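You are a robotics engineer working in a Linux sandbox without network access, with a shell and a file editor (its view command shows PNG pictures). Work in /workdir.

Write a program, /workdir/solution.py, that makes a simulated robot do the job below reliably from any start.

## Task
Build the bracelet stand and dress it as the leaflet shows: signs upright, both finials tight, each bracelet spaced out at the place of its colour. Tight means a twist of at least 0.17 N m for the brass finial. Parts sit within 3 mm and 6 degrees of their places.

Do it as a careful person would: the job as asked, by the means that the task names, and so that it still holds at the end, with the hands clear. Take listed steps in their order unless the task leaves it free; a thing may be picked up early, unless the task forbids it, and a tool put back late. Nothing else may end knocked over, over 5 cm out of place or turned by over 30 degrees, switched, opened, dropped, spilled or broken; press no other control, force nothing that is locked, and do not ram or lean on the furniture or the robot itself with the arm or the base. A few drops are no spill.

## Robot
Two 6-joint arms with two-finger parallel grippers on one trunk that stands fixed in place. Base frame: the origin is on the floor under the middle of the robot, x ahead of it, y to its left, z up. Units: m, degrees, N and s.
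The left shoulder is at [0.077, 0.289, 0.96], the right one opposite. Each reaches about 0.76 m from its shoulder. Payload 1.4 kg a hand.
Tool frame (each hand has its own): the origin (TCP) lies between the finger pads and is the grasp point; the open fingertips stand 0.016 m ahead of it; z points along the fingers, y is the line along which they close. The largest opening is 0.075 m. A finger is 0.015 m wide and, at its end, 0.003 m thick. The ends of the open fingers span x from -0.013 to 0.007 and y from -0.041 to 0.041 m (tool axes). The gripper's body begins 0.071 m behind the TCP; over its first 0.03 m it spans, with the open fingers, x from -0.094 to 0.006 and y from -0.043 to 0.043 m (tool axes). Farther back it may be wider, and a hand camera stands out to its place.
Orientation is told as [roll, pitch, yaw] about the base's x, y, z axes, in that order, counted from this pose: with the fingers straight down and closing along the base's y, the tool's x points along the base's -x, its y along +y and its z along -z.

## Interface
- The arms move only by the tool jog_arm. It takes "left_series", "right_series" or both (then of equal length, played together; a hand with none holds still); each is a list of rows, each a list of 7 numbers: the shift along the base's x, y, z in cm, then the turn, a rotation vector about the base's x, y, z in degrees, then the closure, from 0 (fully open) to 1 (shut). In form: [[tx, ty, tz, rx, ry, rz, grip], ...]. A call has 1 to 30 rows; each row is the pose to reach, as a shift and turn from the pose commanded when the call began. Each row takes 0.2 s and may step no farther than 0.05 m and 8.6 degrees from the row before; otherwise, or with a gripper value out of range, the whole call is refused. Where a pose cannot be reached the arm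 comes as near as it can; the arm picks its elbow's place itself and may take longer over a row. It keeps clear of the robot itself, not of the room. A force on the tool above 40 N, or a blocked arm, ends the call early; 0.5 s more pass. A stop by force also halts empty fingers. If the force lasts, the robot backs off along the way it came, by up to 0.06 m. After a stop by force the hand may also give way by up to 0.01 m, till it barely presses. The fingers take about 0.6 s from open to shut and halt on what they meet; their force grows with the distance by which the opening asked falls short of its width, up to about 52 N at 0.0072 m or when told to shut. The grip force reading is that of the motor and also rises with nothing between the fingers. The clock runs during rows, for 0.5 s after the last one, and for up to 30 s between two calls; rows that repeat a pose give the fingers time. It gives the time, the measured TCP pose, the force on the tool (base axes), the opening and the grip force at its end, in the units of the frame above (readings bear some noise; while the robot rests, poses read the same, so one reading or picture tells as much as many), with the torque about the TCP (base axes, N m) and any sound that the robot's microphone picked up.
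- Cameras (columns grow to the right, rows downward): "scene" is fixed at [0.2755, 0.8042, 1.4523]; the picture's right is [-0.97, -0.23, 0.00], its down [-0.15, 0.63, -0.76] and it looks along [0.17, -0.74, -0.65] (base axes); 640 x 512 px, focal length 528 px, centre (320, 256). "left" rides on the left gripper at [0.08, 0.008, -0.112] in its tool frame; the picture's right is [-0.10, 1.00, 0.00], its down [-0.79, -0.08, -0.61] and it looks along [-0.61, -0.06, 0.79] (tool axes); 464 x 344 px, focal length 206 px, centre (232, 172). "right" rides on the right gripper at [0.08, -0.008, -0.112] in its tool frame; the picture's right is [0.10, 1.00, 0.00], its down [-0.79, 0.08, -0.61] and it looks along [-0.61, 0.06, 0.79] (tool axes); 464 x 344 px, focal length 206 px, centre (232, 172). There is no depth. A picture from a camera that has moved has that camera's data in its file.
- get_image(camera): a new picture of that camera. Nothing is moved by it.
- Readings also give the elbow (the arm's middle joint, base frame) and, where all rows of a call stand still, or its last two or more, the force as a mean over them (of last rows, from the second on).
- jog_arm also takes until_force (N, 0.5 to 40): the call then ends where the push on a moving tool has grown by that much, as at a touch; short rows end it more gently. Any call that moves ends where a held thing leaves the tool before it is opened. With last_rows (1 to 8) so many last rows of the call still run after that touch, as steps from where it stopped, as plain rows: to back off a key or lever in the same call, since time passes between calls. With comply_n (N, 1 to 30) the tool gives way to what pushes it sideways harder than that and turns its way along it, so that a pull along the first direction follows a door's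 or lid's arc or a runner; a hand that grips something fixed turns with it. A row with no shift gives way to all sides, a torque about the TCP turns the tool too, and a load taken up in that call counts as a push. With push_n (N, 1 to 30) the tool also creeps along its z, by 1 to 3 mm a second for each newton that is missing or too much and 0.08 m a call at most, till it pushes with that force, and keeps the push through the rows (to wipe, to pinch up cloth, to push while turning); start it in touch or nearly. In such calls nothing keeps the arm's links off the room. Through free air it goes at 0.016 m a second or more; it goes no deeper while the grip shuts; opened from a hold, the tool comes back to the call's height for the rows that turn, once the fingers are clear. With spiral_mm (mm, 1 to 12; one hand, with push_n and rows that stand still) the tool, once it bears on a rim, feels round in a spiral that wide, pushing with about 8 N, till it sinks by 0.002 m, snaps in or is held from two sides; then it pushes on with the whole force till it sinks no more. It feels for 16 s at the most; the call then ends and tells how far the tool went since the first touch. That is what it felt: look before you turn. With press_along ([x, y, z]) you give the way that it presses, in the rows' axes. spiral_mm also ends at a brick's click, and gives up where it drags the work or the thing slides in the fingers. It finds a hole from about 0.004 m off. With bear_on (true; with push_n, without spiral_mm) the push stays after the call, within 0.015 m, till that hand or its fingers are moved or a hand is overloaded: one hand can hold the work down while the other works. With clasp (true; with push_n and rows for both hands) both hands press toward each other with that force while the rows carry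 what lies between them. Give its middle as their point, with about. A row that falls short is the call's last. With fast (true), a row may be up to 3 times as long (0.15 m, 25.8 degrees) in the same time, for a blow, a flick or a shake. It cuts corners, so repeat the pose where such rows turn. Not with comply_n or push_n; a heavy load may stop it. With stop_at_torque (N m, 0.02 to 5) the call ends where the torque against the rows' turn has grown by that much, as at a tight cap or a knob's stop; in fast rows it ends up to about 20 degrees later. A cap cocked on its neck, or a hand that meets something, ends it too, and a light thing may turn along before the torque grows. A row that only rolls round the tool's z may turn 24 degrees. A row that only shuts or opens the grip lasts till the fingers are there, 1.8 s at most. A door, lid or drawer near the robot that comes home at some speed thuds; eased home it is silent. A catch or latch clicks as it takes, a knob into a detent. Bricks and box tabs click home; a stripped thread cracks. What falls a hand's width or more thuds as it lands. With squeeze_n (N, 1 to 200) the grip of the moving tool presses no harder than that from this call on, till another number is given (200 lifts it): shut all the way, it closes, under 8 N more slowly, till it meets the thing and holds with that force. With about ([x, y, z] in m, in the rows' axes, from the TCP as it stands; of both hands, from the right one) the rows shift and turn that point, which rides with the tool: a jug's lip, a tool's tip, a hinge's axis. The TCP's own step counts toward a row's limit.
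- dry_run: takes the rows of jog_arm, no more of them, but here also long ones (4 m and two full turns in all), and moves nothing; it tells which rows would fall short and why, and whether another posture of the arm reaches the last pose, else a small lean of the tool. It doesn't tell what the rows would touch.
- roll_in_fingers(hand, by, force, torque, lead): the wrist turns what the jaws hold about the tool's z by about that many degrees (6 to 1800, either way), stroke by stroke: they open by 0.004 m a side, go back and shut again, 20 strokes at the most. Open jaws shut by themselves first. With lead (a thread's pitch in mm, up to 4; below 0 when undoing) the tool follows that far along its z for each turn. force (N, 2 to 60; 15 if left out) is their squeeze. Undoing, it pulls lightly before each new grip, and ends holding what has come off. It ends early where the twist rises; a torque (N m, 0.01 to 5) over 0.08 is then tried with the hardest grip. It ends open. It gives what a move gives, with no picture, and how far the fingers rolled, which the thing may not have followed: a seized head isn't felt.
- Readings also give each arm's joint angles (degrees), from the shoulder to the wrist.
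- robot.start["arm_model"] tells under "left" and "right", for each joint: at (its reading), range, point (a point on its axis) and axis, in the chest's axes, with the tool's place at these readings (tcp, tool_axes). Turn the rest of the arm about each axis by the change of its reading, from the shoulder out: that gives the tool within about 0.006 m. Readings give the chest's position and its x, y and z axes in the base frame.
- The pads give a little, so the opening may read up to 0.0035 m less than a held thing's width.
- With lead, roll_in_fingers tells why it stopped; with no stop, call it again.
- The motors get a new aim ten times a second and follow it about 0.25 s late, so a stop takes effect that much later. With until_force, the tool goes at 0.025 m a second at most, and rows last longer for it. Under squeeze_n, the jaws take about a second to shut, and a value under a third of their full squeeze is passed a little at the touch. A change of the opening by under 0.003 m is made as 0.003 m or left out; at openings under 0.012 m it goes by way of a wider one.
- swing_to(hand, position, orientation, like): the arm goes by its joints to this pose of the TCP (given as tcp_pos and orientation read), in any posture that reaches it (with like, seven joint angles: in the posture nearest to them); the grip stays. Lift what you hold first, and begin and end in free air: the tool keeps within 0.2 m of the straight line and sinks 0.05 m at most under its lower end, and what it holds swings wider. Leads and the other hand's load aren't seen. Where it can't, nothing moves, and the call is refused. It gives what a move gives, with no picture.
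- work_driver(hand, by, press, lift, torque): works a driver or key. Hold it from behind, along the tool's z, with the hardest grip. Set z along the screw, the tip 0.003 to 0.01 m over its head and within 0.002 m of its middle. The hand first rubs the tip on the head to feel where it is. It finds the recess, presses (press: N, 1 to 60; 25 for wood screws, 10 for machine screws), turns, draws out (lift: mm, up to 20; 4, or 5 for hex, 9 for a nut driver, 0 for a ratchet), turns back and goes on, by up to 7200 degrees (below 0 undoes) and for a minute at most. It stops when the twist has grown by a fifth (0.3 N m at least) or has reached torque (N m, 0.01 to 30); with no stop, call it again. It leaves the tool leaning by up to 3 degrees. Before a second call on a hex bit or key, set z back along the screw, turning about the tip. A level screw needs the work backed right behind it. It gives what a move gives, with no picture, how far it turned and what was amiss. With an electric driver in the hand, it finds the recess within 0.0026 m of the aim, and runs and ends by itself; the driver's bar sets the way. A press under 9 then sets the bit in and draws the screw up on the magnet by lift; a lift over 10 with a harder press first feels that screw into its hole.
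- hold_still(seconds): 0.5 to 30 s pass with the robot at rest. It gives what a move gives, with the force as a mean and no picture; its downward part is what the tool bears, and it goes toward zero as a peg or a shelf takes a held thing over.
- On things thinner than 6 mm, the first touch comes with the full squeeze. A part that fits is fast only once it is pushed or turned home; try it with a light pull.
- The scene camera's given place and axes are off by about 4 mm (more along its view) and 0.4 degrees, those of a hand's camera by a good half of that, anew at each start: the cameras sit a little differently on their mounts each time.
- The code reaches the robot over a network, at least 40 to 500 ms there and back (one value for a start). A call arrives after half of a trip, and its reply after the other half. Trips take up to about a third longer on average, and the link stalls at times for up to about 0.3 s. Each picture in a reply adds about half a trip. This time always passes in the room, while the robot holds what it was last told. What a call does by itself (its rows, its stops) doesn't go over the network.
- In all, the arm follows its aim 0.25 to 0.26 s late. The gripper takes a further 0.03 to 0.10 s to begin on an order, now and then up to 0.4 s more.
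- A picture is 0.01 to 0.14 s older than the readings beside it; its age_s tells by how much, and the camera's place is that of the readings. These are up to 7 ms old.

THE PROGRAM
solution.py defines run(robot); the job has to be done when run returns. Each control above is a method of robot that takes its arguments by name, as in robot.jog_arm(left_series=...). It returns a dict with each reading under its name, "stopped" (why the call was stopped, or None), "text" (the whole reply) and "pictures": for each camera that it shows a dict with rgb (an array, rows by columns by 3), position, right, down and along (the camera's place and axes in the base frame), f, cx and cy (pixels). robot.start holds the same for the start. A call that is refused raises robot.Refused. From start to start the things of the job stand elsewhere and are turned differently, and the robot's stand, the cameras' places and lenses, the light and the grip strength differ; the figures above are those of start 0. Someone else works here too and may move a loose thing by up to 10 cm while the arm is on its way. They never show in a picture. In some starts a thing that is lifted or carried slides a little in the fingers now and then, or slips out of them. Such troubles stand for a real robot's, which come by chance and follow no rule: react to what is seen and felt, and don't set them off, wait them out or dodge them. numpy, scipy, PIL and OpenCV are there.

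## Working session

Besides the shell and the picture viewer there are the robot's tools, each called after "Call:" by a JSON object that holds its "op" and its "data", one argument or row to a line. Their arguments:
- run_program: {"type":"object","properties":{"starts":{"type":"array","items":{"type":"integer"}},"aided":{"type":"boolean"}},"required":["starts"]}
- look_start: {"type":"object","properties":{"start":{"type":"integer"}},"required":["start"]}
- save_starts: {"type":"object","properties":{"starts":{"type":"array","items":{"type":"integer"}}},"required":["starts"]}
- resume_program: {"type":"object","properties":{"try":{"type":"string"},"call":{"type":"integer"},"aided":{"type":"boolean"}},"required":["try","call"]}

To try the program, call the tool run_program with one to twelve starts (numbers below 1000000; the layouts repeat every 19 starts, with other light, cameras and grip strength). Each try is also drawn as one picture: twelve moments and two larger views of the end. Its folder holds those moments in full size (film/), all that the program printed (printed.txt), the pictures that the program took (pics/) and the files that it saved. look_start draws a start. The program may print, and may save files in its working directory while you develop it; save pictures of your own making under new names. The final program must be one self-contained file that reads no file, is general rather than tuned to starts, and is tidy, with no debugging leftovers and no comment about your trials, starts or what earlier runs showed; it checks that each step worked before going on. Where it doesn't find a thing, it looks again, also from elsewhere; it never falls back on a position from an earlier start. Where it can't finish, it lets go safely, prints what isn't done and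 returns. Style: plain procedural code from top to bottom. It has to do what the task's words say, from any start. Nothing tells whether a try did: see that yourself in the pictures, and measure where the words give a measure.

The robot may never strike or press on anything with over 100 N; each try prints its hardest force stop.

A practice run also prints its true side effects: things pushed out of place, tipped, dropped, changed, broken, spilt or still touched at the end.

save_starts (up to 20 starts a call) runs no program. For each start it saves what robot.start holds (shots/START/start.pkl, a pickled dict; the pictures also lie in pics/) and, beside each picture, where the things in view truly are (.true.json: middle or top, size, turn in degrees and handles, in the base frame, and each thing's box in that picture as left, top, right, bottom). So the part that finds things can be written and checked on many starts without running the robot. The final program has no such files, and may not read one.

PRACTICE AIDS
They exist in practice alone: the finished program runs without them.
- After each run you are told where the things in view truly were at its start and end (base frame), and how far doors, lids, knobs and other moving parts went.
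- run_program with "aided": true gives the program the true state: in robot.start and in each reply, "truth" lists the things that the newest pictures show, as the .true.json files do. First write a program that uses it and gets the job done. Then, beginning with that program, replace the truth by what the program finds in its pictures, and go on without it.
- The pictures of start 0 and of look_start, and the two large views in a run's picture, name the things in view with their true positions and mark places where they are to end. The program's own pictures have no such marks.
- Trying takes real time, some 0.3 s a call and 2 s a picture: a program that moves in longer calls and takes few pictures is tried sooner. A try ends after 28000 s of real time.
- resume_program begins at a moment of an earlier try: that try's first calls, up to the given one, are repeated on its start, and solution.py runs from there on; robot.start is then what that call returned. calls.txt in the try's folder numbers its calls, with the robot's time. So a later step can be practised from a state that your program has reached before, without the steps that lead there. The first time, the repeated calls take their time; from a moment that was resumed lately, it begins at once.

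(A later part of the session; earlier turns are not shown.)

```bash
cd /workdir/dev; cat src/pd_job.py src/p9_carry.py
```

```text
# ---------------------------------------------------------------- the job

def built():
    return ["base"] + [name for name, thing in THINGS.items() if thing["state"] == "placed"]


def spare_for(step):
    return 0.007 if step["family"] == "sign" else 0.016


def mate_of(step):
    P = THINGS["base"]["pose"] @ step["place"]
    return min((name for name in built() if THINGS[name]["kind"] == step["mate"]), key=lambda name: gap(THINGS[name]["pose"], P)[0])


def stations_on_stand(name, step, grasps):
    base, close = THINGS["base"]["pose"], [] if step["family"] == "bracelet" else built()
    return stations(name, base @ step["place"], grasps, base[:3, :3] @ step["out"], spare_for(step), close, 0.012)


def suits(name, step):
    thing = THINGS[name]
    return step["part"] in (name, thing["kind"]) and thing["state"] != "placed" and thing.get("misfit", "") != step["post"]


def best_pick(step):
    """The part that is fetched for a step, the (hand, grasp) that serves both to pick it up and to fit it, if there is one,
    and its stations where it lies and on the stand."""
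    options = []
    for name in [name for name in THINGS if suits(name, step)]:
        wanted = stations_on_stand(name, step, grasps_of(name, True))
        picks = picks_of(name, usable(wanted))
        key, cost = cheapest(picks, wanted)
        options.append((min(cost, 100) + 100 * (not wanted), name, key, picks, wanted))
    return min(options, key=lambda option: option[0])[1:]


def stretch_for(step, todo):
    """Where the base has to stand for a step."""
    base = THINGS["base"]
    if step["family"] != "sign" or stands_in(FAR):
        return FAR if step["family"] == "sign" else NEAR
    now = base["pose"]
    relocate("base", now if stands_in(NEAR) else on_plan(places_in(NEAR)[6]), "loose")
    fine = all(best_pick(other)[1] for other in todo if other["family"] == "sign")
    relocate("base", now, "loose")
    return NEAR if fine else FAR


def fetch(robot, step):
    """Pick up a part for this step with a grasp that also serves at its place, or make such a grasp possible."""
    name, key, picks, wanted = best_pick(step)
    if not wanted:
        raise RuntimeError("no hand can put it in its place")
    if key:
        take(robot, name, key, picks[key])
    else:
        park(robot, name, wanted, [plan_of(THINGS["base"]["pose"])])


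def try_fit(robot, hand, P, step):
    """One try at bringing the held part to its place and fitting it. Tells whether it worked."""
    fit = {"bracelet": thread, "finial": set_on_stud}.get(step["family"], insert)
    hover = moved(P, THINGS["base"]["pose"][:3, :3] @ step["out"] + SAG * (fit is thread))
    try:
        travel(robot, hand, joints_for(hand, hover @ inv(ARMS[hand]["hold"])))
        dbg("MARK", "hover " + step["part"], hand, P)
        return fit(robot, hand, P, step, mate_of(step))
    except mishaps(robot) as trouble:
        if has_lost(hand) or not is_all_known():
            raise
        print(f"{step['part']}: {trouble}")
        return fit is set_on_stud and gap(held_pose(hand), P)[0] < 0.02 and is_fast(robot, hand, mate_of(step))


def deliver(robot, hand, step):
    """Take the held part to its place and fit it, or put it down if it is held amiss."""
    arm, name, base = ARMS[hand], ARMS[hand]["held"], THINGS["base"]["pose"]
    for step["attempt"] in range(7):
        withdraw(robot, hand, step)
        if step["attempt"] == 6 or not suits(name, step) or not (found := stations_on_stand(name, step, {(hand, 0): arm["grasp"]})):
            break
        _, P, back, _ = found[hand, 0]
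        if try_fit(robot, hand, P, step):
            step.update(by=name, turns=0.0, resisted=0)
            return let_go(robot, hand, P, back, spare_for(step), "placed")
    if suits(name, step) or not step["attempt"]:
        park(robot, name, stations_on_stand(name, step, grasps_of(name, True)) or any_fitting(name), [plan_of(base)])


def rehang(robot, step):
    """Take a bracelet that hangs beside its place, and hang it anew."""
    name, place = step["by"], THINGS["base"]["pose"] @ step["place"]
    if not (found := stations(name, THINGS[name]["pose"], grasps_of(name, True), SAG, 0.01, built())):
        raise RuntimeError("no hand can shift it")
    key = min(found, key=lambda key: found[key][0])
    if take(robot, name, key, found[key], SAG):
        P = min(place @ HANDLING["bracelet"][2], key=lambda P: gap(P, held_pose(key[0]))[1])
        hang(robot, key[0], P, step, mate_of(step))
        let_go(robot, key[0], P, found[key][2], 0.01, "placed")


def miss_of(step, T):
    """How far (m) a part at this pose is from its place, in that place's axes; a bracelet's x runs along its bar."""
    return (inv(THINGS["base"]["pose"] @ step["place"]) @ T)[:3, 3]


def skew_of(step, T):
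    """The angle between a bracelet's axis and that of its bar."""
    return np.degrees(np.arccos(min(abs((THINGS["base"]["pose"] @ step["place"])[:3, 0] @ T[:3, 0]), 1)))


def is_seated(step, T):
    """Whether a part at this pose is in its place; for a bracelet, anywhere on its half of the bar will do."""
    slack = {"bracelet": [0.085, 0.01, 0.007], "finial": [0.009, 0.009, 0.008], "bar": [0.009, 0.009, 0.003]}
    return (np.abs(miss_of(step, T)) < slack.get(step["family"], [0.004, 0.004, 0.003])).all()


def review(steps):
    """Open the steps whose part is no longer placed, and count a part as placed that has dropped into its place."""
    for step in steps:
        if step["by"] and THINGS[step["by"]]["state"] != "placed":
            step["by"] = None
        if not step["by"] and not any(suits(name, step) for name in THINGS):
            for thing in THINGS.values():
                thing.pop("misfit", None)
        for name, thing in THINGS.items():
            if not step["by"] and suits(name, step) and thing["state"] == "loose" and is_seated(step, thing["pose"]):
                step["by"], thing["state"] = name, "placed"


def see_part(robot, step):
    """The pose of a placed part, seen from where the nearer hand is or else from other sides; None if it isn't there.
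    At the final check it is measured from two sides."""
    name, hung, views, fits = step["by"], step["family"] == "bracelet", [], []
    thing, hand = THINGS[name], min(SIDE, key=lambda hand: gap(tool_of(hand), THINGS[name]["pose"])[0])
    centre, place = middle_of(thing["kind"], thing["pose"]), THINGS["base"]["pose"] @ step["place"]
    spread, trust, least = ([5, 1, 0.5, 1, 1, 7], 0.0, 0.25) if hung else ([2] * 6, 0.08, 0.3)
    for again in range(3 + step["done"]):
        across = abs(unit((tool_of(hand) @ camera_on(hand))[:3, 3] - centre) @ place[:3, 0]) < 0.65 or not hung
        near = across and not again and not step["done"] and np.linalg.norm(tool_of(hand)[:3, 3] - centre) < 0.13
        hand = hand if near else nearer_hand(centre)
        if view := glance(robot, hand) if near else look_at(robot, hand, centre, 0.19, views, [name], place[:3, 0] * hung):
            views.append(view)
            offset = anchor(robot, hand, mate_of(step), view["picture"])
            seen, merit = track(thing["kind"], offset @ thing["pose"], [view_with_load(hand, view["picture"], name)],
                                spread, offset @ pose(place[:3, :3], centre), trust)
            dbg("CHECK", name, 1000 * miss_of(step, inv(offset) @ seen), skew_of(step, inv(offset) @ seen), merit)
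            if merit > least and is_seated(step, inv(offset) @ seen):
                fits.append(inv(offset) @ seen)
        if len(fits) > step["done"]:
            break
    return blend(fits[0], fits[-1], [0.5])[0] if fits else None


def is_in_place(robot, step):
    """Look whether a part is where it belongs. A bracelet that hangs beside its place or askew is hung anew."""
    name, seen = step["by"], see_part(robot, step)
    dbg("TRUE", step)
    if seen is None:
        THINGS[name]["state"] = "guessed"
        find_again(robot, name)
        review([step])
        return bool(step["by"]) and step["family"] != "bracelet"
    if step["family"] == "bracelet" and (abs(miss_of(step, seen)[0]) > 0.0015 + 0.0003 * step["done"] or skew_of(step, seen) > 3.5):
        THINGS[name]["pose"], step["done"] = seen, False
        rehang(robot, step)
        return False
    return True


def next_step(todo):
    """The first step that is open; of those that the leaflet shows together, one that is begun goes first."""
    held = holding() and ARMS[holding()]["held"]
    begun = lambda step: step["by"] or held and suits(held, step)
    return next((step for step in todo if step["family"] == todo[0]["family"] != "bracelet" and begun(step)), todo[0])


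def make_ready(robot, step, todo):
    """Stand the base where a step needs it as long as it can be gripped, and clear the room round it before the first bar."""
    kinds = [THINGS[name]["kind"] for name in built()]
    if not set(kinds) & set(POSTS):
        place_base(robot, stretch_for(step, todo))
    if step["family"] == "bar" and "bar" not in kinds:
        clear_round(robot)


def advance(robot, step, todo):
    """Do the next thing that a step needs. Tells whether the step is then done."""
    if not step["by"] and not holding():
        make_ready(robot, step, todo)
    if not step["by"] and not holding() and is_all_known():
        fetch(robot, step)
    if not step["by"] and holding():
        deliver(robot, holding(), step)
    if step["by"] and step["family"] == "finial" and step["resisted"] < 2:
        tighten(robot, step, mate_of(step))
    return bool(step["by"]) and is_in_place(robot, step)


def assemble(robot, todo):
    """Work through the steps, with further tries after any mishap; those that are done leave the list."""
    tries = 0
    while todo and (tries := tries + 1) <= 16:
        dbg("MARK", "step " + todo[0]["part"], todo)
        try:
            recover(robot)
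            review(todo)
            if advance(robot, step := next_step(todo), todo):
                step["done"], tries = True, 0
                todo[:] = [other for other in todo if other is not step]
        except mishaps(robot) as trouble:
            print(f"{todo[0]['part']}: {trouble}")


def stand_clear(robot, todo):
    """Put down what is still held, and take both arms away from the stand."""
    for _ in range(4):
        try:
            recover(robot, False)
            if hand := holding():
                for step in todo[:1]:
                    withdraw(robot, hand, step)
                put_aside(robot, ARMS[hand]["held"], [plan_of(THINGS["base"]["pose"])])
            for hand in SIDE:
                make_way(robot, hand)
            return
        except mishaps(robot) as trouble:
            print(trouble)
    if hand := holding():
        grip(robot, hand, FULL_OPEN)


def run(robot):
    steps = leaflet_steps()
    todo = list(steps)
    for arm in ARMS.values():
        arm.update(grip=0.0, held=None)
    note(robot.start)
    try:
        for hand in SIDE:
            swing(robot, hand, posture(hand, *SURVEY[0]))
        get_bearings(robot)
        assemble(robot, todo)
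        if not todo:
            todo += sorted((step for step in steps if step["family"] == "bracelet"), key=lambda step: step["place"][1, 3] > 0)
            assemble(robot, todo)
    except (LookupError, *mishaps(robot)) as trouble:
        print(trouble)
    stand_clear(robot, todo)
    print("Not done: " + ", ".join(step["part"] for step in todo) if todo else "The stand is built and dressed.")


# ---------------------------------------------------------------- picking up and carrying

DOWNWARD = np.array([0.0, 0, -1, 0, 0, 0])
# The ways in which a thing may slide and turn between the pads (mm and degrees; z is down).
SLIDES = np.array([[x, 0, z, 0, turn, 0] for x in range(-9, 10, 3) for z in range(-4, 19, 2) for turn in (-32, -22, -14, -8, -4, 0, 4, 8, 14, 22, 32)])


def holding():
    return next((hand for hand, arm in ARMS.items() if arm["held"]), None)


def held_pose(hand):
    return tool_of(hand) @ ARMS[hand]["hold"]


def carry(robot, hand, P, pace=0.012):
    glide(robot, hand, P @ inv(ARMS[hand]["hold"]), pace)


def press(robot, hand, poses, wrenches, point=(0, 0, 0)):
    """Lead the held thing through poses while a point of it bears with these forces and torques."""
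    postures = joints_for(hand, poses @ inv(ARMS[hand]["hold"]))
    if not np.isfinite(postures).all():
        raise RuntimeError(f"out of the {hand} arm's reach")
    follow(robot, hand, postures, np.array([bearing(hand, q, wrench, put(P, [point])[0]) for q, wrench, P in zip(postures, wrenches, poses)]))


def relax(robot, hand):
    """Stop pressing."""
    q = ARMS[hand]["q"]
    play(robot, hand, np.linspace(ARMS[hand]["aim"], q + lead(hand, q, 0), 4)[1:])


def sink(robot, hand, P, force):
    """Lead the held thing straight down to a pose and press it there. Gives how high (m) above that it stays."""
    start = held_pose(hand)
    parts = np.r_[eased(gap(start, P)[0], 0, 0.006), 1, 1]
    press(robot, hand, blend(start, P, parts), force * np.clip(3 * parts - 2, 0.3, 1)[:, None] * DOWNWARD)
    dbg("sunk", off(held_pose(hand), P))
    return (held_pose(hand) - P)[2, 3]


def view_with_load(hand, picture, *without):
    """The view of a picture just taken, in which what the hand holds covers its part."""
    held = ARMS[hand]["held"]
    load = [(THINGS[held]["kind"], held_pose(hand))] if held and held not in without else []
    return view_of(picture, eye_of(picture), covers(*without) + load)


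def glance(robot, hand, *without):
    return view_with_load(hand, snap(robot, hand), *without)


def see_hold(hand, picture):
    """Check how the held thing sits in the fingers, and note it if it has slid, which is mostly downward."""
    if has_lost(hand):
        raise RuntimeError("it has left the fingers")
    arm, views, down = ARMS[hand], [view_of(picture, camera_on(hand))], -tool_of(hand)[2, :3]
    kind, hold, pad = THINGS[arm["held"]]["kind"], arm["hold"], pose(rot([0, np.degrees(np.arctan2(down[0], down[2])), 0]), PAD[0])
    costs = np.array([0.025, 0, 0.004, 0, 0.006 + 0.006 * (0.03 / SHAPES[kind]["radius"]) ** 2, 0])
    likely = np.argsort(np.abs(SLIDES) @ costs - sum(likeness(kind, pad @ nudge(SLIDES) @ inv(pad) @ hold, views, 60)))
    guesses = pad @ nudge(np.vstack([np.arange(0, 17, 4)[:, None] * np.eye(6)[2], SLIDES[likely[:4]]])) @ inv(pad) @ hold
    fits = np.array([hold] + [refine(kind, T, views, [1, 0.3, 2.5, 0.4, 1.5, 1], 4, pad)[0] for T in guesses])
    slides = inv(pad) @ fits @ inv(hold) @ pad
    slides = np.c_[1000 * slides[:, :3, 3], turn_of(slides)]
    merits = [closeness(kind, T, views) for T in fits] - np.abs(slides) @ costs - np.minimum(np.arange(len(fits)), 2) * 0.07
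    best = np.argmax(merits)
    dbg("hold", slides[best], merits[best], merits[0], arm["width"])
    arm["hold"] = fits[best]
    if slides[best, 2] > 4 or abs(slides[best, 4]) > 6:
        arm["grasp"] = (inv(arm["hold"]), *arm["grasp"][1:])


def misses_at(name, T):
    """How often a thing was sought in vain at about this pose."""
    return sum(np.linalg.norm(place - middle_of(THINGS[name]["kind"], T)) < 0.012 for place in THINGS[name]["missed"])


def give_up_place(name):
    """Count a thing as lost from where it was taken to be."""
    thing = THINGS[name]
    thing["state"] = "guessed"
    thing["missed"].append(middle_of(thing["kind"], thing["pose"]))


def take(robot, name, key, station, out=LIFT):
    """Pick a thing up. Tells whether that worked; if not, the thing counts as lost."""
    hand, (_, P, back, (G, width, _)) = key[0], station
    thing, arm, opening = THINGS[name], ARMS[hand], min(width + 0.02, FULL_OPEN)
    thing["tried"].append(key)
    dbg("take", name, key, P[:3, 3], "tool z", (P @ G)[:3, 2])
    approach(robot, hand, opening, moved(P @ G, back))
    for part in (0.4, 0.0):
        seen, merit = track(thing["kind"], P, [glance(robot, hand, name)], [2.5, 2.5, 0.7, 0.3, 0.3, 3])
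        dbg("seen", off(seen, P), merit)
        if merit < 0.18 - 0.08 * misses_at(name, P):
            break
        P = seen
        glide(robot, hand, moved(P @ G, part * back - 0.0007 * UP))
    else:
        if thing["rest"] != "upright" and (high := (tool_of(hand) - P @ G)[2, 3]) > 0.0005:
            glide(robot, hand, moved(P @ G, -(0.002 + high) * UP), 0.004)
        dbg("at", err(hand, P @ G))
        grip(robot, hand, 0.0, HANDLING[thing["kind"]][3])
        dbg("width", arm["width"], width)
        if abs(arm["width"] - width) < min(0.004, 0.6 * width):
            hold = pose(inv(G)[:3, :3], np.where([1, 0, 1], (inv(tool_of(hand)) @ P)[:3, 3], inv(G)[:3, 3]))
            arm["held"], arm["hold"], arm["grasp"], thing["state"] = name, hold, station[3], "held"
            glide(robot, hand, moved(tool_of(hand), out))
            see_hold(hand, snap(robot, hand))
            return True
        grip(robot, hand, opening)
    give_up_place(name)
    glide(robot, hand, moved(P @ G, back))
    return False


def relocate(name, P, state):
    """Note the new pose of a thing, and of the parts that ride on it."""
    for rider in riders(name):
        THINGS[rider]["pose"] = P @ inv(THINGS[name]["pose"]) @ THINGS[rider]["pose"]
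    THINGS[name].update(pose=P, state=state)


def let_go(robot, hand, P, back, spare, state):
    """Open the fingers on a thing that is at this pose, and draw them back."""
    arm = ARMS[hand]
    relax(robot, hand)
    relocate(arm["held"], P, state)
    arm["held"] = None
    grip(robot, hand, arm["width"] + spare)
    glide(robot, hand, moved(tool_of(hand), back))


def hook_for(name, way):
    """Where shut fingertips go to push a thing this way: into it if it lies open, else behind it."""
    thing = THINGS[name]
    points, middle = put(thing["pose"], SHAPES[thing["kind"]]["edges"][:, :3]), middle_of(thing["kind"], thing["pose"])
    ahead = {("collar", "upright"): -0.003, ("bracelet", "lying"): 0.012}.get((thing["kind"], thing["rest"]), ((points - middle) @ way).min() - 0.014)
    place = middle + ahead * way
    return np.r_[place[:2], floor_at(place[None])]


def plan_push(name, step):
    """For each hand that can push a thing by a step: the cost, the hand and the tool's way down, along and up."""
    tools = np.array([downward(heading, tilt) @ spin(z=roll) for heading in range(-120, 121, 15)
                      for tilt in (-30, -15, 0, 15, 30, 45, 52, 58) for roll in (-105, -90, -45, 0, 45, 90, 105)])
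    tips = put(tools, np.vstack([FINGER_POINTS[:6, :3], FINGER_POINTS[:6, :3] * [1, -1, 1]]))
    tools = moved(tools, np.c_[-tips.mean(1)[:, :2], 0.002 - tips[..., 2].min(1)])
    pull, along, plans = step + 0.012 * unit(step), [name, *riders(name)], []
    close = ["table", *set(supports(name)[len(HOLDERS):]) - set(along)]
    ways = moved(tools[:, None], hook_for(name, unit(step)) + np.array([LIFT, LIFT / 2, 0 * step, pull / 2, pull, pull + LIFT]))
    for hand in SIDE:
        q = joints_for(hand, ways)
        costs = strain(q).max(1)
        for k in np.argsort(costs)[:min(60, np.isfinite(costs).sum())]:
            room = min(arm_room(hand, q[k, :3], 0.0, [name], close).min(), arm_room(hand, q[k, 3:], 0.0, along, close).min())
            if room > 0.004 and arm_room(hand, q[k, 2], 0.0) > -0.004:
                plans.append((costs[k] + 60 * max(0.015 - room, 0), hand, ways[k]))
                break
    return plans


def push(robot, name, hand, tools, step):
    """Push a thing along the tool's way. Tells whether it was there to be pushed; either way it has to be looked for."""
    thing = THINGS[name]
    dbg("push", name, hand, thing["pose"][:2, 3], step, tools[0][:3, 2])
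    approach(robot, hand, 0.0, tools[0])
    seen, merit = track(thing["kind"], thing["pose"], [glance(robot, hand, name)], [2.5, 2.5, 0.7, 0.3, 0.3, 3])
    dbg("seen", off(seen, thing["pose"]), merit)
    thing["state"] = "guessed"
    if merit > 0.18:
        for T, lower in zip(tools[[1, 2, 4, 5]], (0, 0.004, 0.005, 0)):
            glide(robot, hand, moved(T, (seen - thing["pose"])[:3, 3] * [1, 1, 0] - lower * UP), 0.006)
            dbg("pushing", err(hand, T))
        relocate(name, moved(thing["pose"], step), "guessed")
    return merit > 0.18


def is_clear_way(name, step):
    """Whether a thing can slide by a step without running into another or off the table."""
    points = put(line(THINGS[name]["pose"], step, 8), SHAPES[THINGS[name]["kind"]]["edges"][:300, :3])
    room = room_round(points, 0.0, [name, "table", *riders(name)])
    return room.min() >= min(room[0] - 0.003, 0.006) and on_table(points[-1], 0.015).all()


def plan_rake(name, keep_clear):
    """The hand, the tool's way and the step by which a thing is pushed to where it can be picked up."""
    thing, plans = THINGS[name], []
    outline = put(thing["pose"], SHAPES[thing["kind"]]["edges"][:60, :3])
    for step in [length * way for length in (0.05, 0.08, 0.13) for way in turns(2, 15)[:, :3, 0]]:
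        floor = hook_for(name, unit(step))[2]
        if is_clear_way(name, step) and floor < outline[:, 2].max() - 0.003:
            aside = sweep_room(keep_clear, outline + step).min() > 0.01
            picks = stations_later(name, moved(thing["pose"], step), grasps_of(name), keep_clear) if aside else {}
            if picks or thing["rest"] == "leaning" or floor > TABLE_Z:
                later = min([pick[0] for pick in picks.values()], default=5) + RANDOM.random()
                plans += [(cost + later, hand, tools, step) for cost, hand, tools in plan_push(name, step)]
    if not plans:
        give_up_place(name)
        raise RuntimeError("the " + name + " is out of reach")
    return min(plans, key=lambda plan: plan[0])[1:]


def rake(robot, name, keep_clear):
    """Push a thing that no grasp can take to a better place."""
    if push(robot, name, *plan_rake(name, keep_clear)):
        THINGS[name]["rest"] = None


def park(robot, name, wanted, keep_clear):
    """Put a thing elsewhere on the table, so that one of the wanted grasps can take it."""
    holder = holding()
    picks = {(holder, 0): (0, None, None, ARMS[holder]["grasp"])} if holder else picks_of(name, grasps_of(name))
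    if not picks:
        return rake(robot, name, keep_clear)
    (hand, g), (_, P, back, _), rest = plan_parking(name, picks, wanted, keep_clear)
    dbg("park", name, hand, g, rest, P[:2, 3])
    if holder or take(robot, name, (hand, g), picks[hand, g]):
        travel(robot, hand, joints_for(hand, moved(P, LIFT) @ inv(ARMS[hand]["hold"])))
        see_hold(hand, snap(robot, hand))
        carry(robot, hand, moved(P, -0.003 * UP), 0.006)
        dbg("down", off(held_pose(hand), P))
        THINGS[name]["rest"] = rest
        let_go(robot, hand, moved(P, (held_pose(hand) - P)[:3, 3] * [1, 1, 0]), back, 0.02, "loose" if rest else "guessed")


# ---------------------------------------------------------------- finding lost things

# The merit of a find at which the search for a thing ends.
SURELY = 0.48


def caught(name, views):
    """The likeliest pose of a thing that has dropped straight into a slot or onto a post, or that hangs somewhere on a bar."""
    kind, start = THINGS[name]["kind"], THINGS[name]["pose"]
    poses = line(start, min(TABLE_Z - put(start, SHAPES[kind]["edges"][:, :3])[:, 2].min(), 0) * UP, 60)
    for bar in [THINGS[other]["pose"] for other in built() if THINGS[other]["kind"] == "bar" and kind == "bracelet"]:
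        hanging = line(moved(bar @ shift(x=-0.122), -SAG), 0.244 * bar[:3, 0], 123)
        poses = np.vstack([poses, hanging[is_vacant(kind, hanging)]])
    T = poses[np.argmax(sum(likeness(kind, poses, best_views(views, start, 8))))]
    T, merit = settle_on(kind, T, best_views(views, T), [3] * 6)
    return merit, "caught", T


def could_lie(name, rest, T):
    """Whether a thing could be at a pose: over the table and, if it leans, touching something that it isn't sunk into."""
    kind = THINGS[name]["kind"]
    room = thing_room(kind, T, [name, "tray 1", "tray 2"]) if rest == "leaning" else 0.0
    borne = room < 0.006 or thing_room(kind, T, [name]) < 0.006
    sunk = min(room, put(T, SHAPES[kind]["edges"][:, :3])[:, 2].min() - TABLE_Z) < -0.005
    return on_table(middle_of(kind, T), -0.01) and borne and not sunk


def close_views(robot, name, T, count):
    kind = THINGS[name]["kind"]
    return circle(robot, nearer_hand(middle_of(kind, T)), middle_of(kind, T), 0.19 + 0.5 * SHAPES[kind]["radius"], count)


def inspect(robot, name, rest, T, views):
    """Look at a possible find from near by. Gives its merit, the way it lies and its pose."""
    kind = THINGS[name]["kind"]
    centre = middle_of(kind, T)
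    views += close_views(robot, name, T, 3)
    near = best_views(views, pose(p=centre))
    fits = search(kind, near, RESTS[kind], centre, 0.02)
    if kind != "base":
        starts = [T] + [fit[2] for fit in sorted(fits, key=lambda fit: -fit[0])[:2]]
        fits += [(merit, "leaning", T) for T, merit in [fit_freely(kind, T, near) for T in starts]]
    if rest == "caught":
        fits.append(caught(name, near))
    dbg("   fits", *[f"{fit[1]} {fit[0]:.2f}" for fit in sorted(fits, key=lambda fit: -fit[0])[:4]])
    fits = [fit for fit in fits if could_lie(name, *fit[1:])]
    merit, rest, T = max(fits, key=lambda fit: fit[0] + 0.06 * (fit[1] in RESTS[kind]), default=(0, rest, T))
    if kind == "bracelet":
        hues = hues_of(T, near)
        merit -= max(hues.values()) - hues[name.split()[0]]
    if kind in SLOT_Y and rest in ("lying", "leaning"):
        T = print_up(T, near)
    return merit - 0.06 * misses_at(name, T), rest, T


def overlook(robot):
    """Views of the whole table from high up."""
    views = []
    for hand in SIDE:
        make_way(robot, hand)
        for place in SURVEY:
            if load_room(hand, posture(hand, *place)) > 0.02:
                travel(robot, hand, posture(hand, *place))
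                views.append(glance(robot, hand))
    return views


def find_again(robot, name):
    """Look for a lost thing: where it last lay, then round that place, then all over the table."""
    thing, kind = THINGS[name], THINGS[name]["kind"]
    centre, finds = np.r_[middle_of(kind, thing["pose"])[:2], TABLE_Z + 0.02], []
    if views := close_views(robot, name, thing["pose"], 3 * bool(thing["rest"])):
        T, merit = track(kind, thing["pose"], views, [3, 3, 0.7, 0.3, 0.3, 4], trust=0.02)
        dbg("stayed", name, off(T, thing["pose"]), merit)
        if merit > 0.4 + 0.25 * (kind == "base") - 0.15 * (gap(T, thing["pose"])[0] < 0.003) + 0.08 * max(misses_at(name, T) - 1, 0):
            return relocate(name, T, "loose")
    views += circle(robot, nearer_hand(centre), centre, 0.32, 3)
    for stage in ("near", "everywhere", "odd spots"):
        if stage == "near":
            found = search(kind, views, RESTS[kind], centre, 0.13) + ([caught(name, views)] if views and kind != "base" else [])
        elif stage == "everywhere":
            views += overlook(robot)
            found = find(kind, views, RESTS[kind]) + search(kind, views, RESTS[kind], THINGS["base"]["pose"][:3, 3], 0.14)
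        else:
            found = [(0.3, "leaning", moved(spin(), spot)) for spot in odd_spots(views)[:4]]
        fresh = lambda T: all(np.linalg.norm(middle_of(kind, T) - middle_of(kind, find[2])) > 0.025 for find in finds)
        budget = len(finds) + 3
        for merit, rest, T in sorted(found, key=lambda entry: -entry[0]):
            if merit > 0.2 and fresh(T) and on_table(middle_of(kind, T), -0.01) and len(finds) < budget and max([find[0] for find in finds], default=0) < SURELY:
                finds.append(inspect(robot, name, rest, T, views))
                dbg("candidate", name, merit, rest, middle_of(kind, T), "->", *finds[-1][:2], middle_of(kind, finds[-1][2]))
        if max([find[0] for find in finds], default=0) >= SURELY:
            break
    merit, rest, T = max(finds, key=lambda find: find[0], default=(0, None, None))
    if merit < 0.33:
        raise LookupError("the " + name + " is nowhere to be seen")
    thing["rest"] = rest
    relocate(name, T, "loose")
    dbg("FOUND", name)


def is_all_known():
    return all(thing["state"] != "guessed" for thing in THINGS.values())


def has_lost(hand):
    return ARMS[hand]["width"] < 0.0012


def recover(robot, searching=True):
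    """Note a thing that has left the fingers, let go of what is gripped but not carried, and look for all that is lost."""
    for hand, arm in ARMS.items():
        if arm["held"] == "base":
            let_go(robot, hand, on_plan(plan_of(held_pose(hand))), LIFT, 0.014, "guessed")
        elif arm["held"] and has_lost(hand):
            dbg("LOST", arm["held"], held_pose(hand)[:3, 3])
            THINGS[arm["held"]].update(pose=held_pose(hand), rest=None, state="guessed")
            arm["held"] = None
        elif not arm["held"] and arm["grip"] == 1 and arm["width"] > 0.005:
            grip(robot, hand, arm["width"] + 0.016)
    for name in [name for name, thing in THINGS.items() if thing["state"] == "guessed" and searching]:
        find_again(robot, name)
```

```bash
cd /workdir/dev; cat src/p2_shapes.py src/p8_plan.py
```

```text
# ---------------------------------------------------------------- shapes of the things (sizes in mm)

TABLE_Z = 0.74
# Materials: mean and spread of log red/green, log blue/green and log brightness, each relative to the table top.
MATERIALS = {
    "table": (0.01, -0.01, -0.15, 0.02, 0.035, 0.35),
    "walnut": (0.35, -0.21, -0.95, 0.045, 0.05, 0.35),
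    "oak": (0.25, -0.35, -0.7, 0.06, 0.08, 0.4),
    "brass": (0.27, -0.68, -0.9, 0.08, 0.22, 0.4),
    "velvet": (-0.03, 0.16, -1.05, 0.03, 0.045, 0.4),
    "grey": (0.02, 0.05, -0.9, 0.03, 0.04, 0.4),
    "pale": (0.0, 0.02, -0.3, 0.03, 0.04, 0.35),
    "paper": (-0.01, 0.1, 0.0, 0.03, 0.05, 0.3),
    "black": (0.08, 0.0, -2.1, 0.11, 0.1, 0.5),
    "red": (1.0, 0.0, -1.2, 0.25, 0.08, 0.35),
    "laced": (0.14, -0.22, -0.6, 0.07, 0.1, 0.45),
}
# On a bar, any colour but that of its velvet speaks for a bracelet.
MATERIAL = {name: k for k, name in enumerate([*MATERIALS, "not velvet"])}
AXES = np.eye(3)


def spaced(half, step):
    n = int(np.ceil(2 * half / step))
    return (np.arange(n) + 0.5) * 2 * half / n - half


def block(size, centre, material, step=6):
    """A box as edge samples (point, direction, two face normals, outline only), skin samples, solid and opaque cores."""
    half, centre = np.array(size) / 2, np.array(centre, float)
    edges, skin = [], []
    for k in range(3):
        i, j = (k + 1) % 3, (k + 2) % 3
        for a in (-1, 1):
            for b in (-1, 1):
                corner = centre + a * half[i] * AXES[i] + b * half[j] * AXES[j]
                edges += [np.r_[corner + t * AXES[k], AXES[k], a * AXES[i], b * AXES[j], 0] for t in spaced(half[k], step)]
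            skin += [np.r_[centre + a * half[k] * AXES[k] + u * AXES[i] + v * AXES[j], a * AXES[k], MATERIAL[material]]
                     for u in spaced(half[i], step) for v in spaced(half[j], step)]
    return {"edges": edges, "skin": skin, "solids": [(pose(p=centre), half, -1)], "cores": [(pose(p=centre), half)]}


def drum(radius, length, centre, axis, material, cap=None, wall=None, step=6):
    """The same for a cylinder along one axis, or for a tube with that wall."""
    centre, along = np.array(centre, float), AXES[axis]
    ray = lambda a: np.cos(a) * AXES[(axis + 1) % 3] + np.sin(a) * AXES[(axis + 2) % 3]
    edges, skin = [], []
    for a in np.arange(32) * np.pi / 16:
        edges += [np.r_[centre + radius * ray(a) + t * along, along, ray(a - np.pi / 32), ray(a + np.pi / 32), 1]
                  for t in spaced(length / 2, 1.5 * step)]
    for r, out, paint in [(radius, 1, material)] + ([(radius - wall, -1, cap)] if wall else []):
        for a in spaced(np.pi, min(step / r, 0.4)):
            edges += [np.r_[centre + r * ray(a) + end * length / 2 * along, ray(a + np.pi / 2), end * along, out * ray(a), 0]
                      for end in (-1, 1)]
            skin += [np.r_[centre + r * ray(a) + t * along, out * ray(a), MATERIAL[paint]] for t in spaced(length / 2, step)]
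    frame = lambda a, r: pose(np.array([ray(a), ray(a + np.pi / 2), along]).T, centre + r * ray(a))
    if wall:
        solid = (frame(0, 0), np.array([wall, wall, length]) / 2, radius - wall / 2)
        cores = [(frame(a, solid[2]), np.array([wall - 1, radius / 2, length]) / 2) for a in np.arange(12) * np.pi / 6]
    else:
        skin += [np.r_[centre + r * ray(a) + end * length / 2 * along, end * along, MATERIAL[cap or material]]
                 for end in (-1, 1) for r in spaced(radius / 2, step) + radius / 2 for a in spaced(np.pi, step / r)]
        solid = (frame(0, 0), np.array([radius, radius, length / 2]), 0)
        cores = [(frame(a, 0), solid[1] * [0.69, 0.69, 1]) for a in (0, np.pi / 4)]
    return {"edges": edges, "skin": skin, "solids": [solid], "cores": cores}


def mouth(size, centre, up, material, step=4):
    """The rim of a rectangular hole in a level face, and what is seen in it."""
    half, centre, normal = np.array(size) / 2, np.array(centre, float), up * AXES[2]
    edges = [np.r_[centre + a * half[1 - k] * AXES[1 - k] + t * AXES[k], AXES[k], normal, normal, 0]
             for k in (0, 1) for a in (-1, 1) for t in spaced(half[k], step)]
    skin = [np.r_[centre + [u, v, 0], normal, MATERIAL[material]]
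            for u in spaced(half[0], step) for v in spaced(half[1], step)] if material else []
    return {"edges": edges, "skin": skin, "solids": [], "cores": [], "holes": [(pose(p=centre), np.r_[half, 1], -1)]}


def patch(piece):
    """Only the colour of a piece."""
    return {**piece, "edges": [], "solids": [], "cores": []}


def distance_to(solids, points):
    """Signed distance from points to the nearest solid: a box, or a cylinder or tube with that middle radius."""
    frames, halves, middles = solids
    local = put(inv(frames), points)
    across = np.abs(np.hypot(local[..., :1], local[..., 1:2]) - middles[:, None, None]) * [1, 0]
    over = np.abs(np.where(middles[:, None, None] < 0, local, np.concatenate([across, local[..., 2:]], -1))) - halves[:, None]
    return (np.linalg.norm(np.maximum(over, 0), axis=-1) + np.minimum(over.max(-1), 0)).min(0)


def stacked(rows):
    """Rows of a pose and sizes in mm as one array for each column, in m."""
    frames, *sizes = map(np.array, zip(*rows))
    return pose(frames[:, :3, :3], frames[:, :3, 3] / 1000), *[size / 1000 for size in sizes]


def shape(*pieces):
    """Join pieces; skin that lies in a hole or against another piece is dropped."""
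    order, skin = np.random.default_rng(0).permutation, []
    for piece in pieces:
        others = [solid for other in pieces if other is not piece for solid in other["solids"] + other.get("holes", [])]
        own = np.reshape(piece["skin"], (-1, 7))
        skin += list(own[distance_to(stacked(others), own[:, :3] / 1000) > 0.0001] if others else own)
    edges, skin = order([row for piece in pieces for row in piece["edges"]]), order(skin)
    edges[:, :3] /= 1000
    skin[:, :3] /= 1000
    frames, cores = stacked([core for piece in pieces for core in piece["cores"]])
    return {"edges": edges, "skin": skin, "frames": frames, "cores": cores - 0.0003,
            "solids": stacked([solid for piece in pieces for solid in piece["solids"]]),
            "radius": np.linalg.norm(edges[:, :3], axis=1).max(), "middle": pose(p=(edges[:, :3].min(0) + edges[:, :3].max(0)) / 2)}


def finger_shape():
    """The outline of the open fingers as their camera sees it."""
    corners = np.array([[-41.6, 2, -23.3], [-26.2, 0.5, -8.1], [-9.7, 0.6, 14.9], [4.8, 0, 15], [4.8, 2.9, 15.4],
                        [4.8, 7.8, -11.6], [4.8, 15.1, -29.1], [4.8, 21.2, -43.8]]) + [0, 500 * FULL_OPEN, 0]
    edges = [np.r_[((a + b) / 2 + t * unit(b - a)) / 1000, unit(b - a), [0.6, 0, -0.8] * 2, 0]
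             for line in (corners, corners * [1, -1, 1]) for a, b in zip(line, line[1:])
             for t in spaced(np.linalg.norm(b - a) / 2, 3)]
    return {"edges": np.array(edges), "frames": np.zeros((0, 4, 4)), "cores": np.zeros((0, 3))}


def post_shape(shaft):
    return shape(block((20, 20, shaft), (0, 0, shaft / 2), "oak"), block((14, 14, TENON), (0, 0, shaft + TENON / 2), "oak"),
                 drum(2.4, STUD, (0, 0, shaft + TENON + STUD / 2), 2, "brass", step=4))


def sign_shape(material):
    return shape(block((4, 54, 54), (0, 0, 0), material, 5))


TENON, STUD, HUB = 44, 12, 46
SHAFT = {"short post": 71, "tall post": 156}
SOCKET_X = {"short post": -30, "tall post": 66}
SLOT_X, SLOT_Y = -86, {"cream sign": 64, "black sign": 0, "red sign": -64}
POCKET_X = (-72, -24, 24, 72)
SHAPES = {
    "base": shape(block((208, 204, 28), (0, 0, -14), "walnut", 8),
                  *[mouth((21, 21), (x, 0, 0), 1, "black") for x in SOCKET_X.values()],
                  *[mouth((5.2, 55.4), (SLOT_X, y, 0), 1, "black", 7) for y in SLOT_Y.values()]),
    "stand": shape(block((208, 204, 28), (0, 0, -14), "walnut", 50), block((6, 184, 34), (SLOT_X, 0, 17), "pale", 50),
                   *[block((66, 250, SHAFT[post] + 36), (x, 0, SHAFT[post] / 2 + 18), "velvet", 50) for post, x in SOCKET_X.items()]),
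    "slab": shape(block((206, 206, 28), (0, 0, -14), "walnut", 8)),
    "bar": shape(block((36, HUB, HUB), (0, 0, 0), "oak"), *[mouth((15, 15), (0, 0, 23 * up), up, None) for up in (-1, 1)],
                 *[drum(22, 107, (71.5 * end, 0, 0), 0, "velvet", "brass", step=8) for end in (-1, 1)]),
    "short post": post_shape(SHAFT["short post"]),
    "tall post": post_shape(SHAFT["tall post"]),
    "collar": shape(*[block((40, 9, 9), (0, 15.5 * end, 0), "brass", 4) for end in (-1, 1)],
                    *[block((9, 40, 9), (15.5 * end, 0, 0), "brass", 4) for end in (-1, 1)]),
    "finial": shape(drum(12, 14.5, (0, 0, -3.75), 2, "brass", step=4), drum(8, 5, (0, 0, 6), 2, "brass", step=4),
                    mouth((5, 5), (0, 0, -11), -1, "black", 2)),
    "cream sign": sign_shape("pale"),
    "black sign": sign_shape("black"),
    "red sign": sign_shape("red"),
    "bracelet": shape(drum(31.7, 19.5, (0, 0, 0), 0, "laced", "black", wall=2.4)),
    "hung bracelet": shape(drum(31.7, 19.5, (0, 0, 0), 0, "not velvet", "black", wall=2.4)),
    "tray": shape(block((210, 72, 16), (0, 0, 0), "grey", 8), *[mouth((26, 54), (x, 0, 8), 1, "grey", 8) for x in POCKET_X]),
    "rack": shape(block((104, 72, 22), (0, 0, 0), "pale")),
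    "holder": shape(block((44, 94, 30), (0, 0, 0), "pale")),
    "leaflet": shape(block((3, 420, 310), (0, 0, 155), "paper", 50), patch(block((3.4, 420, 10), (0, 0, 6), "paper", 8)),
                     patch(block((3, 420, 20), (0, 0, -15), "table", 10)),
                     {**block((200, 430, 315), (103, 0, 157), "paper", 200), "edges": [], "skin": []}),
    "trunk": shape(block((370, 910, 36), (-20, 0, 839), "black", 50), block((90, 90, 900), (-100, 0, 1200), "black", 90)),
    "guard": shape(block((370, 910, 57), (-20, 0, 828.5), "black", 400)),
    "low clutter": shape(block((900, 1600, 75), (600, 0, 37), "table", 400)),
    "high clutter": shape(block((900, 1600, 75), (600, 0, 37), "table", 400), block((700, 1600, 215), (720, 0, 107), "table", 400),
                          block((300, 1600, 270), (870, 0, 135), "table", 400)),
    "fingers": finger_shape(),
}
# The ways in which each kind lies on the table, and the turn after which it looks the same.
POST_RESTS = {"upright": (shift(z=0.006), 90), "standing": (shift(), 90), "lying": (shift(z=0.01) @ spin(y=90), 360)}
SIGN_RESTS = {"upright": (shift(z=0.033), 180), "lying": (shift(z=0.002) @ spin(y=90), 360)}
RESTS = {
    "base": {"upright": (shift(z=0.028), 360)},
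    "slab": {"upright": (shift(z=0.028), 90)},
    "bar": {"upright": (shift(z=0.023), 180), "lying": (shift(z=0.023) @ spin(x=90), 180)},
    "short post": POST_RESTS, "tall post": POST_RESTS,
    "collar": {"upright": (shift(z=0.0045), 90), "on edge": (shift(z=0.02) @ spin(y=90), 180)},
    "finial": {"upright": (shift(z=0.011), 1), "lying": (shift(z=0.012) @ spin(y=90), 360),
               "upturned": (shift(z=0.011) @ spin(y=180), 1)},
    "cream sign": SIGN_RESTS, "black sign": SIGN_RESTS, "red sign": SIGN_RESTS,
    "bracelet": {"upright": (shift(z=0.035), 180), "lying": (shift(z=0.01) @ spin(y=90), 1)},
    "tray": {"upright": (shift(z=0.008), 180)},
    "leaflet": {"upright": (spin(y=31), 90)},
}


# ---------------------------------------------------------------- choosing grasps

PAD = np.array([[-0.002, 0, 0.007]])
UP = np.array([0.0, 0.0, 1.0])
TILTS = range(-30, 51, 10)


def pinches(frame, x, low, tilts, width, cost=0.0):
    """Grasps from above in a frame of the thing, with the pads at x and the fingertips down to that height (mm)."""
    grasps = []
    for tilt in tilts:
        tool = downward(0, tilt)
        place = [x / 1000 - put(tool, PAD)[0, 0], 0, low / 1000 - put(tool, FINGER_POINTS[:24, :3])[:, 2].min()]
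        grasps.append((frame @ moved(tool, place), width / 1000, cost + 0.3 * (tilt / 50) ** 2))
    return grasps


def from_lying(x, low, width):
    """Grasps of a lying thing, at that place along it, with which it can also be held upright."""
    return pinches(spin(y=-90), x, low, (-35, -30), width, 0.3) + pinches(spin(y=90), -x, low, (45, 50), width, 0.3)


def along_lying(x, low, width):
    """Grasps of a lying thing by which it can be shifted or tipped."""
    return [grasp for end in (-1, 1) for grasp in pinches(spin(y=-90 * end), x * end, low, (-20, 0, 20, 35), width)]


# For each kind: the grasps (tool pose on the thing, width, cost) by which it is fitted, those by which it is only shifted,
# the turns that leave it alike, and the squeeze (N).
HANDLING = {
    **{sign: (pinches(spin(), 0, 4, TILTS, 54) + pinches(spin(), 0, 11, TILTS, 54, 0.3) + from_lying(15, -1.3, 54),
              along_lying(0, -1.3, 54) + [grasp for yaw in (90, -90) for grasp in pinches(spin(y=90) @ spin(z=yaw), 0, -1.3, (0, 25, 45), 54)],
              turns(2, 180), 200) for sign in SLOT_Y},
    **{post: (pinches(spin(), 0, shaft - 18, TILTS, 20) + from_lying(shaft - 14, -8, 20),
              along_lying(0.6 * shaft, -8, 20), turns(2, 90), 200) for post, shaft in SHAFT.items()},
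    "collar": (pinches(spin(), 0, -3.3, TILTS, 40) + pinches(spin(), -12, -3.3, (45, 50), 40),
               pinches(spin(y=-90), 0, 0, TILTS, 40) + pinches(spin(y=90), 0, 0, TILTS, 40), turns(2, 90), 200),
    "bar": (pinches(spin(), 0, -6, TILTS, 46),
            [grasp for roll in range(-40, 121, 20) for x in (-70, -34, 34, 70)
             for grasp in pinches(spin(x=roll), x, -10, (0, 25, 45), 44, abs(x) / 30)], turns(2, 180), 200),
    "finial": (pinches(spin(), 0, -9, TILTS, 24) + from_lying(2, -9, 24),
               along_lying(1, -9, 24) + pinches(spin(y=180), 0, -5, (-35, -20, 0, 20, 35, 50), 24), turns(2, 15), 200),
    "bracelet": (pinches(spin(), 0, -8, TILTS, 65) + pinches(spin(y=90), 0, -8.3, (-40, -35, -30, 0, 20, 35, 45, 50), 65),
                 [grasp for yaw in (90, -90) for grasp in pinches(shift(z=0.0305) @ spin(z=yaw), 0, -7, (-20, 0, 20), 19.5, 1)]
                 + [grasp for y in (-0.031, 0.031) for grasp in pinches(shift(y=y) @ spin(y=90), 0, -4, (-30, -15, 0, 20, 40), 6, 1)],
                 np.vstack([turns(0, 15), spin(z=180) @ turns(0, 15)]), 20),
}
# The ways in which a kind is put down on the table, if not just upright, and how unsteady each is.
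PARKED = {"bracelet": {"lying": 0, "upright": 1}, "finial": {"upright": 0, "lying": 1},
          **dict.fromkeys(SHAFT, {"lying": 0, "standing": 0.5}), **dict.fromkeys(SLOT_Y, {"lying": 0})}
HOLDERS = ["rack", "holder", "tray 1", "tray 2"]
LIFT = 0.04 * UP


def grasps_of(name, fitting=False):
    """The grasps of a thing by (hand, number); all, or only those by which it is fitted. Those that were tried cost more."""
    grasps = sum(HANDLING[THINGS[name]["kind"]][:2 - fitting], [])
    return {(hand, g): (hold, width, price + THINGS[name]["tried"].count((hand, g)) / 2)
            for hand in SIDE for g, (hold, width, price) in enumerate(grasps)}


def line(poses, step, count):
    """For each pose, poses along a straight way that begins there."""
    return moved(poses[..., None, :, :], np.linspace(0, 1, count)[:, None] * np.asarray(step)[..., None, :])


def stations(name, P, grasps, out=LIFT, spare=0.02, close=HOLDERS, give=0.0):
    """Those of the grasps by which a thing can be held at a pose and moved free by the shift out, and with which the hand
    can come or go with the fingers open by the spare width. To press, the arm is aimed lower by its give.
    Gives for each its cost, the thing's pose, the empty hand's shift and the grasp."""
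    thing, alike, best = THINGS[name], HANDLING[THINGS[name]["kind"]][2], {}
    close, count = [name, "table", *close], int(np.linalg.norm(out) / 0.02) + 2
    THINGS[name] = {**thing, "pose": P, "state": "loose"}
    for (hand, g), (hold, width, price) in grasps.items():
        poses, opening = P @ alike, min(width + spare, FULL_OPEN)
        T = poses @ hold
        poses = poses[np.isfinite(strain(joints_for(hand, T))) & (T[:, 2, 2] < -0.2) & on_table(put(T, PAD)[:, 0], 0.012)]
        if len(poses):
            poses = poses[arm_room(hand, joints_for(hand, poses @ hold), opening, (), close) > 0.003]
        if len(poses) and give:
            poses = poses[arm_room(hand, joints_for(hand, moved(poses @ hold, -give * UP)), width, ["table", *THINGS]) > 0.003]
        if not len(poses):
            continue
        T = poses @ hold
        backs = 0.07 * np.stack([-T[:, :3, 2], unit(UP - T[:, :3, 2]), np.broadcast_to(UP, (len(T), 3))], 1)
        carried, empty = joints_for(hand, line(T, out, count)), joints_for(hand, line(T[:, None], backs, 5))
        costs = strain(carried).max(-1)[:, None] + 0.3 * strain(empty).max(-1) + price
        k, b = np.unravel_index(np.argsort(costs, None)[:min(12, np.isfinite(costs).sum())], costs.shape)
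        room = np.minimum(arm_room(hand, carried[k], width, [name], close).min(-1), arm_room(hand, empty[k, b], opening, (), close).min(-1))
        totals = costs[k, b] + np.maximum(0.02 - room, 0) * 60
        if (room > 0.003).any():
            pick = np.argmin(np.where(room > 0.003, totals, np.inf))
            best[hand, g] = (totals[pick], poses[k[pick]], backs[k[pick], b[pick]], (hold, width, price))
    THINGS[name] = thing
    return best


def supports(name):
    """The holders, and whatever a thing lies on or against."""
    others = [other for other in THINGS if other != name]
    touches = lambda other: thing_room(THINGS[name]["kind"], THINGS[name]["pose"], ["table", *set(THINGS) - {other}]) < 0.003
    return HOLDERS + list(filter(touches, others))


def picks_of(name, grasps):
    """The stations at which a thing can be picked up where it is."""
    return stations(name, THINGS[name]["pose"], grasps, close=supports(name))


def stations_later(name, P, grasps, rows):
    """The stations at a pose once the whole stand is built where these plan rows end."""
    base = THINGS["base"]
    THINGS["base"] = {**base, "kind": "stand", "pose": on_plan(rows[-1])}
    found = stations(name, P, grasps)
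    THINGS["base"] = base
    return found


def cheapest(first, second):
    """The (hand, grasp) that serves best at two stations, and its cost."""
    return min([(key, first[key][0] + second[key][0]) for key in first if key in second], key=lambda entry: entry[1], default=(None, np.inf))


def usable(found):
    return {key: station[3] for key, station in found.items()}


def free_spots(name, keep_clear):
    """Poses on the table with much room round a thing, within easy reach and off the plan rows that the base will pass.
    Gives the way it lies and the pose, roughly the best first."""
    kind, spots = THINGS[name]["kind"], []
    x, y = np.meshgrid(np.arange(TABLE[0, 0] + 0.03, 0.62, 0.025), np.arange(-0.6, 0.61, 0.025))
    places = np.c_[x.ravel(), y.ravel(), np.full(x.size, TABLE_Z)]
    reach = np.hypot(places[:, 0] - shoulder("left")[0], np.abs(places[:, 1]) - shoulder("left")[1])
    for rest, unsteady in PARKED.get(kind, {"upright": 0}).items():
        resting, period = RESTS[kind][rest]
        resting = moved(resting, middle_of(kind, resting) * [-1, -1, 0] - 0.0025 * ((kind, rest) == ("bracelet", "upright")) * UP)
        for yaw in np.arange(0, max(period, 90), 15):
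            poses = moved(spin(z=yaw) @ resting, places)
            points = put(poses, SHAPES[kind]["edges"][:40, :3])
            room = np.minimum(room_round(points, 0.0, [name, "table"]), sweep_room(keep_clear, points.reshape(-1, 3)).reshape(len(poses), -1).min(1))
            costs = 100 * (0.04 - room) + 10 * np.abs(reach - 0.37) + 2 * np.linalg.norm(places - THINGS[name]["pose"][:3, 3], axis=1)
            free = (room > 0.012) & on_table(points, 0.02 + 0.04 * unsteady).all(1) & (reach > 0.22)
            spots += zip((costs + unsteady + 0.5 * np.log(RANDOM.random(len(costs))))[free], [rest] * free.sum(), poses[free])
    return [spot[1:] for spot in sorted(spots, key=lambda spot: spot[0])]


def askew(kind, P, limit):
    """Poses from which a thing drops into about this one: just above the table, and tipped by up to that many degrees."""
    axes = [axis for axis in P[:3, :3].T if abs(axis[2]) < 0.5]
    poses = [turned(P, part * limit * axis, middle_of(kind, P)) for part in (0.5, -0.5, 1, -1) for axis in axes]
    poses = [moved(T, (TABLE_Z + RANDOM.uniform(0.004, 0.014) - put(T, SHAPES[kind]["edges"][:, :3])[:, 2].min()) * UP) for T in poses]
    return [T for T in poses if middle_of(kind, T)[2] < middle_of(kind, P)[2] + 0.04]


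def plan_parking(name, picks, wanted, keep_clear):
    """A spot where a thing can be put with one of the grasps that pick it up, and be taken with one of the wanted ones.
    If need be it is let go askew, or only brought to lie in another way. Gives the (hand, grasp), the station
    at that spot and the way it then lies, which is None if it has to drop into it."""
    thing, spots = THINGS[name], free_spots(name, keep_clear)
    for limit, final, count in ((0, True, 200), (34, True, 100), (34, False, 60), (90, False, 60)):
        plans = []
        for k, (rest, P) in enumerate([spot for spot in spots if final or thing["state"] == "held" or spot[0] != thing["rest"]][:count]):
            takes = stations_later(name, P, usable(wanted), keep_clear) if final else {}
            for T in [] if final and not takes else askew(thing["kind"], P, limit) if limit else [P]:
                if puts := stations(name, T, usable(picks)):
                    key, cost = cheapest(picks, puts)
                    cost += k / 40 + gap(T, P)[1] / 20 + (cheapest(takes, wanted)[1] if final else 0)
                    plans.append((cost, key, puts[key], None if limit else rest))
                    break
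            if len(plans) == 5:
                break
        if plans:
            return min(plans, key=lambda plan: plan[0])[1:]
    raise RuntimeError("no spot to put the " + name)


# ---------------------------------------------------------------- the stand as the leaflet shows it

SOCKET_DEPTH, SLOT_DEPTH = 22, 22
# A bracelet hangs this much below the middle of its bar.
SAG = 0.0073 * UP
POSTS = list(SOCKET_X)
# Bracelets in the leaflet's order: the post whose bar they hang on, and how far to the left of it (mm).
BRACELETS = {"yellow": ("short post", -45), "teal": ("short post", 45), "purple": ("short post", -90), "orange": ("short post", 90),
             "white": ("tall post", -45), "red": ("tall post", 45), "blue": ("tall post", -90), "green": ("tall post", 90)}


def leaflet_steps():
    """The leaflet's steps, one for each part: the kind or name that is fitted, the kind that takes it, its pose on the base,
    how deep it goes in or on, and the shift (in the base's axes) that takes it well off."""
    top = {post: SHAFT[post] - SOCKET_DEPTH for post in POSTS}
    rows = [(sign, "base", [SLOT_X, SLOT_Y[sign], 27 - SLOT_DEPTH], 0, SLOT_DEPTH, 12 * UP) for sign in ("black sign", "red sign", "cream sign")]
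    rows += [(post, "base", [SOCKET_X[post], 0, -SOCKET_DEPTH], 0, SOCKET_DEPTH, 12 * UP) for post in POSTS[::-1]]
    rows += [("collar", post, [SOCKET_X[post], 0, 4.5], 0, top[post], (TENON + STUD + 10) * UP) for post in POSTS[::-1]]
    rows += [("bar", post, [SOCKET_X[post], 0, top[post] + HUB / 2], 90, TENON, (STUD + 10) * UP) for post in POSTS]
    rows += [("finial", "bar", [SOCKET_X[post], 0, top[post] + HUB + 11], 0, TENON + STUD - HUB, 10 * UP) for post in POSTS]
    rows += [(colour + " bracelet", "bar", [SOCKET_X[post], y, top[post] + HUB / 2 - 1000 * SAG[2]], 90, 0, (np.sign(y) * 150 - y) * AXES[1])
             for colour, (post, y) in BRACELETS.items()]
    posts = lambda mate, x: None if mate == "base" else POSTS[list(SOCKET_X.values()).index(x)]
    return [{"part": part, "family": part.split()[-1], "mate": mate, "post": posts(mate, place[0]), "place": moved(spin(z=yaw), np.array(place) / 1000),
             "depth": depth / 1000, "out": (depth * UP + clear) / 1000, "by": None, "done": False, "turns": 0.0, "resisted": 0} for part, mate, place, yaw, depth, clear in rows]
```

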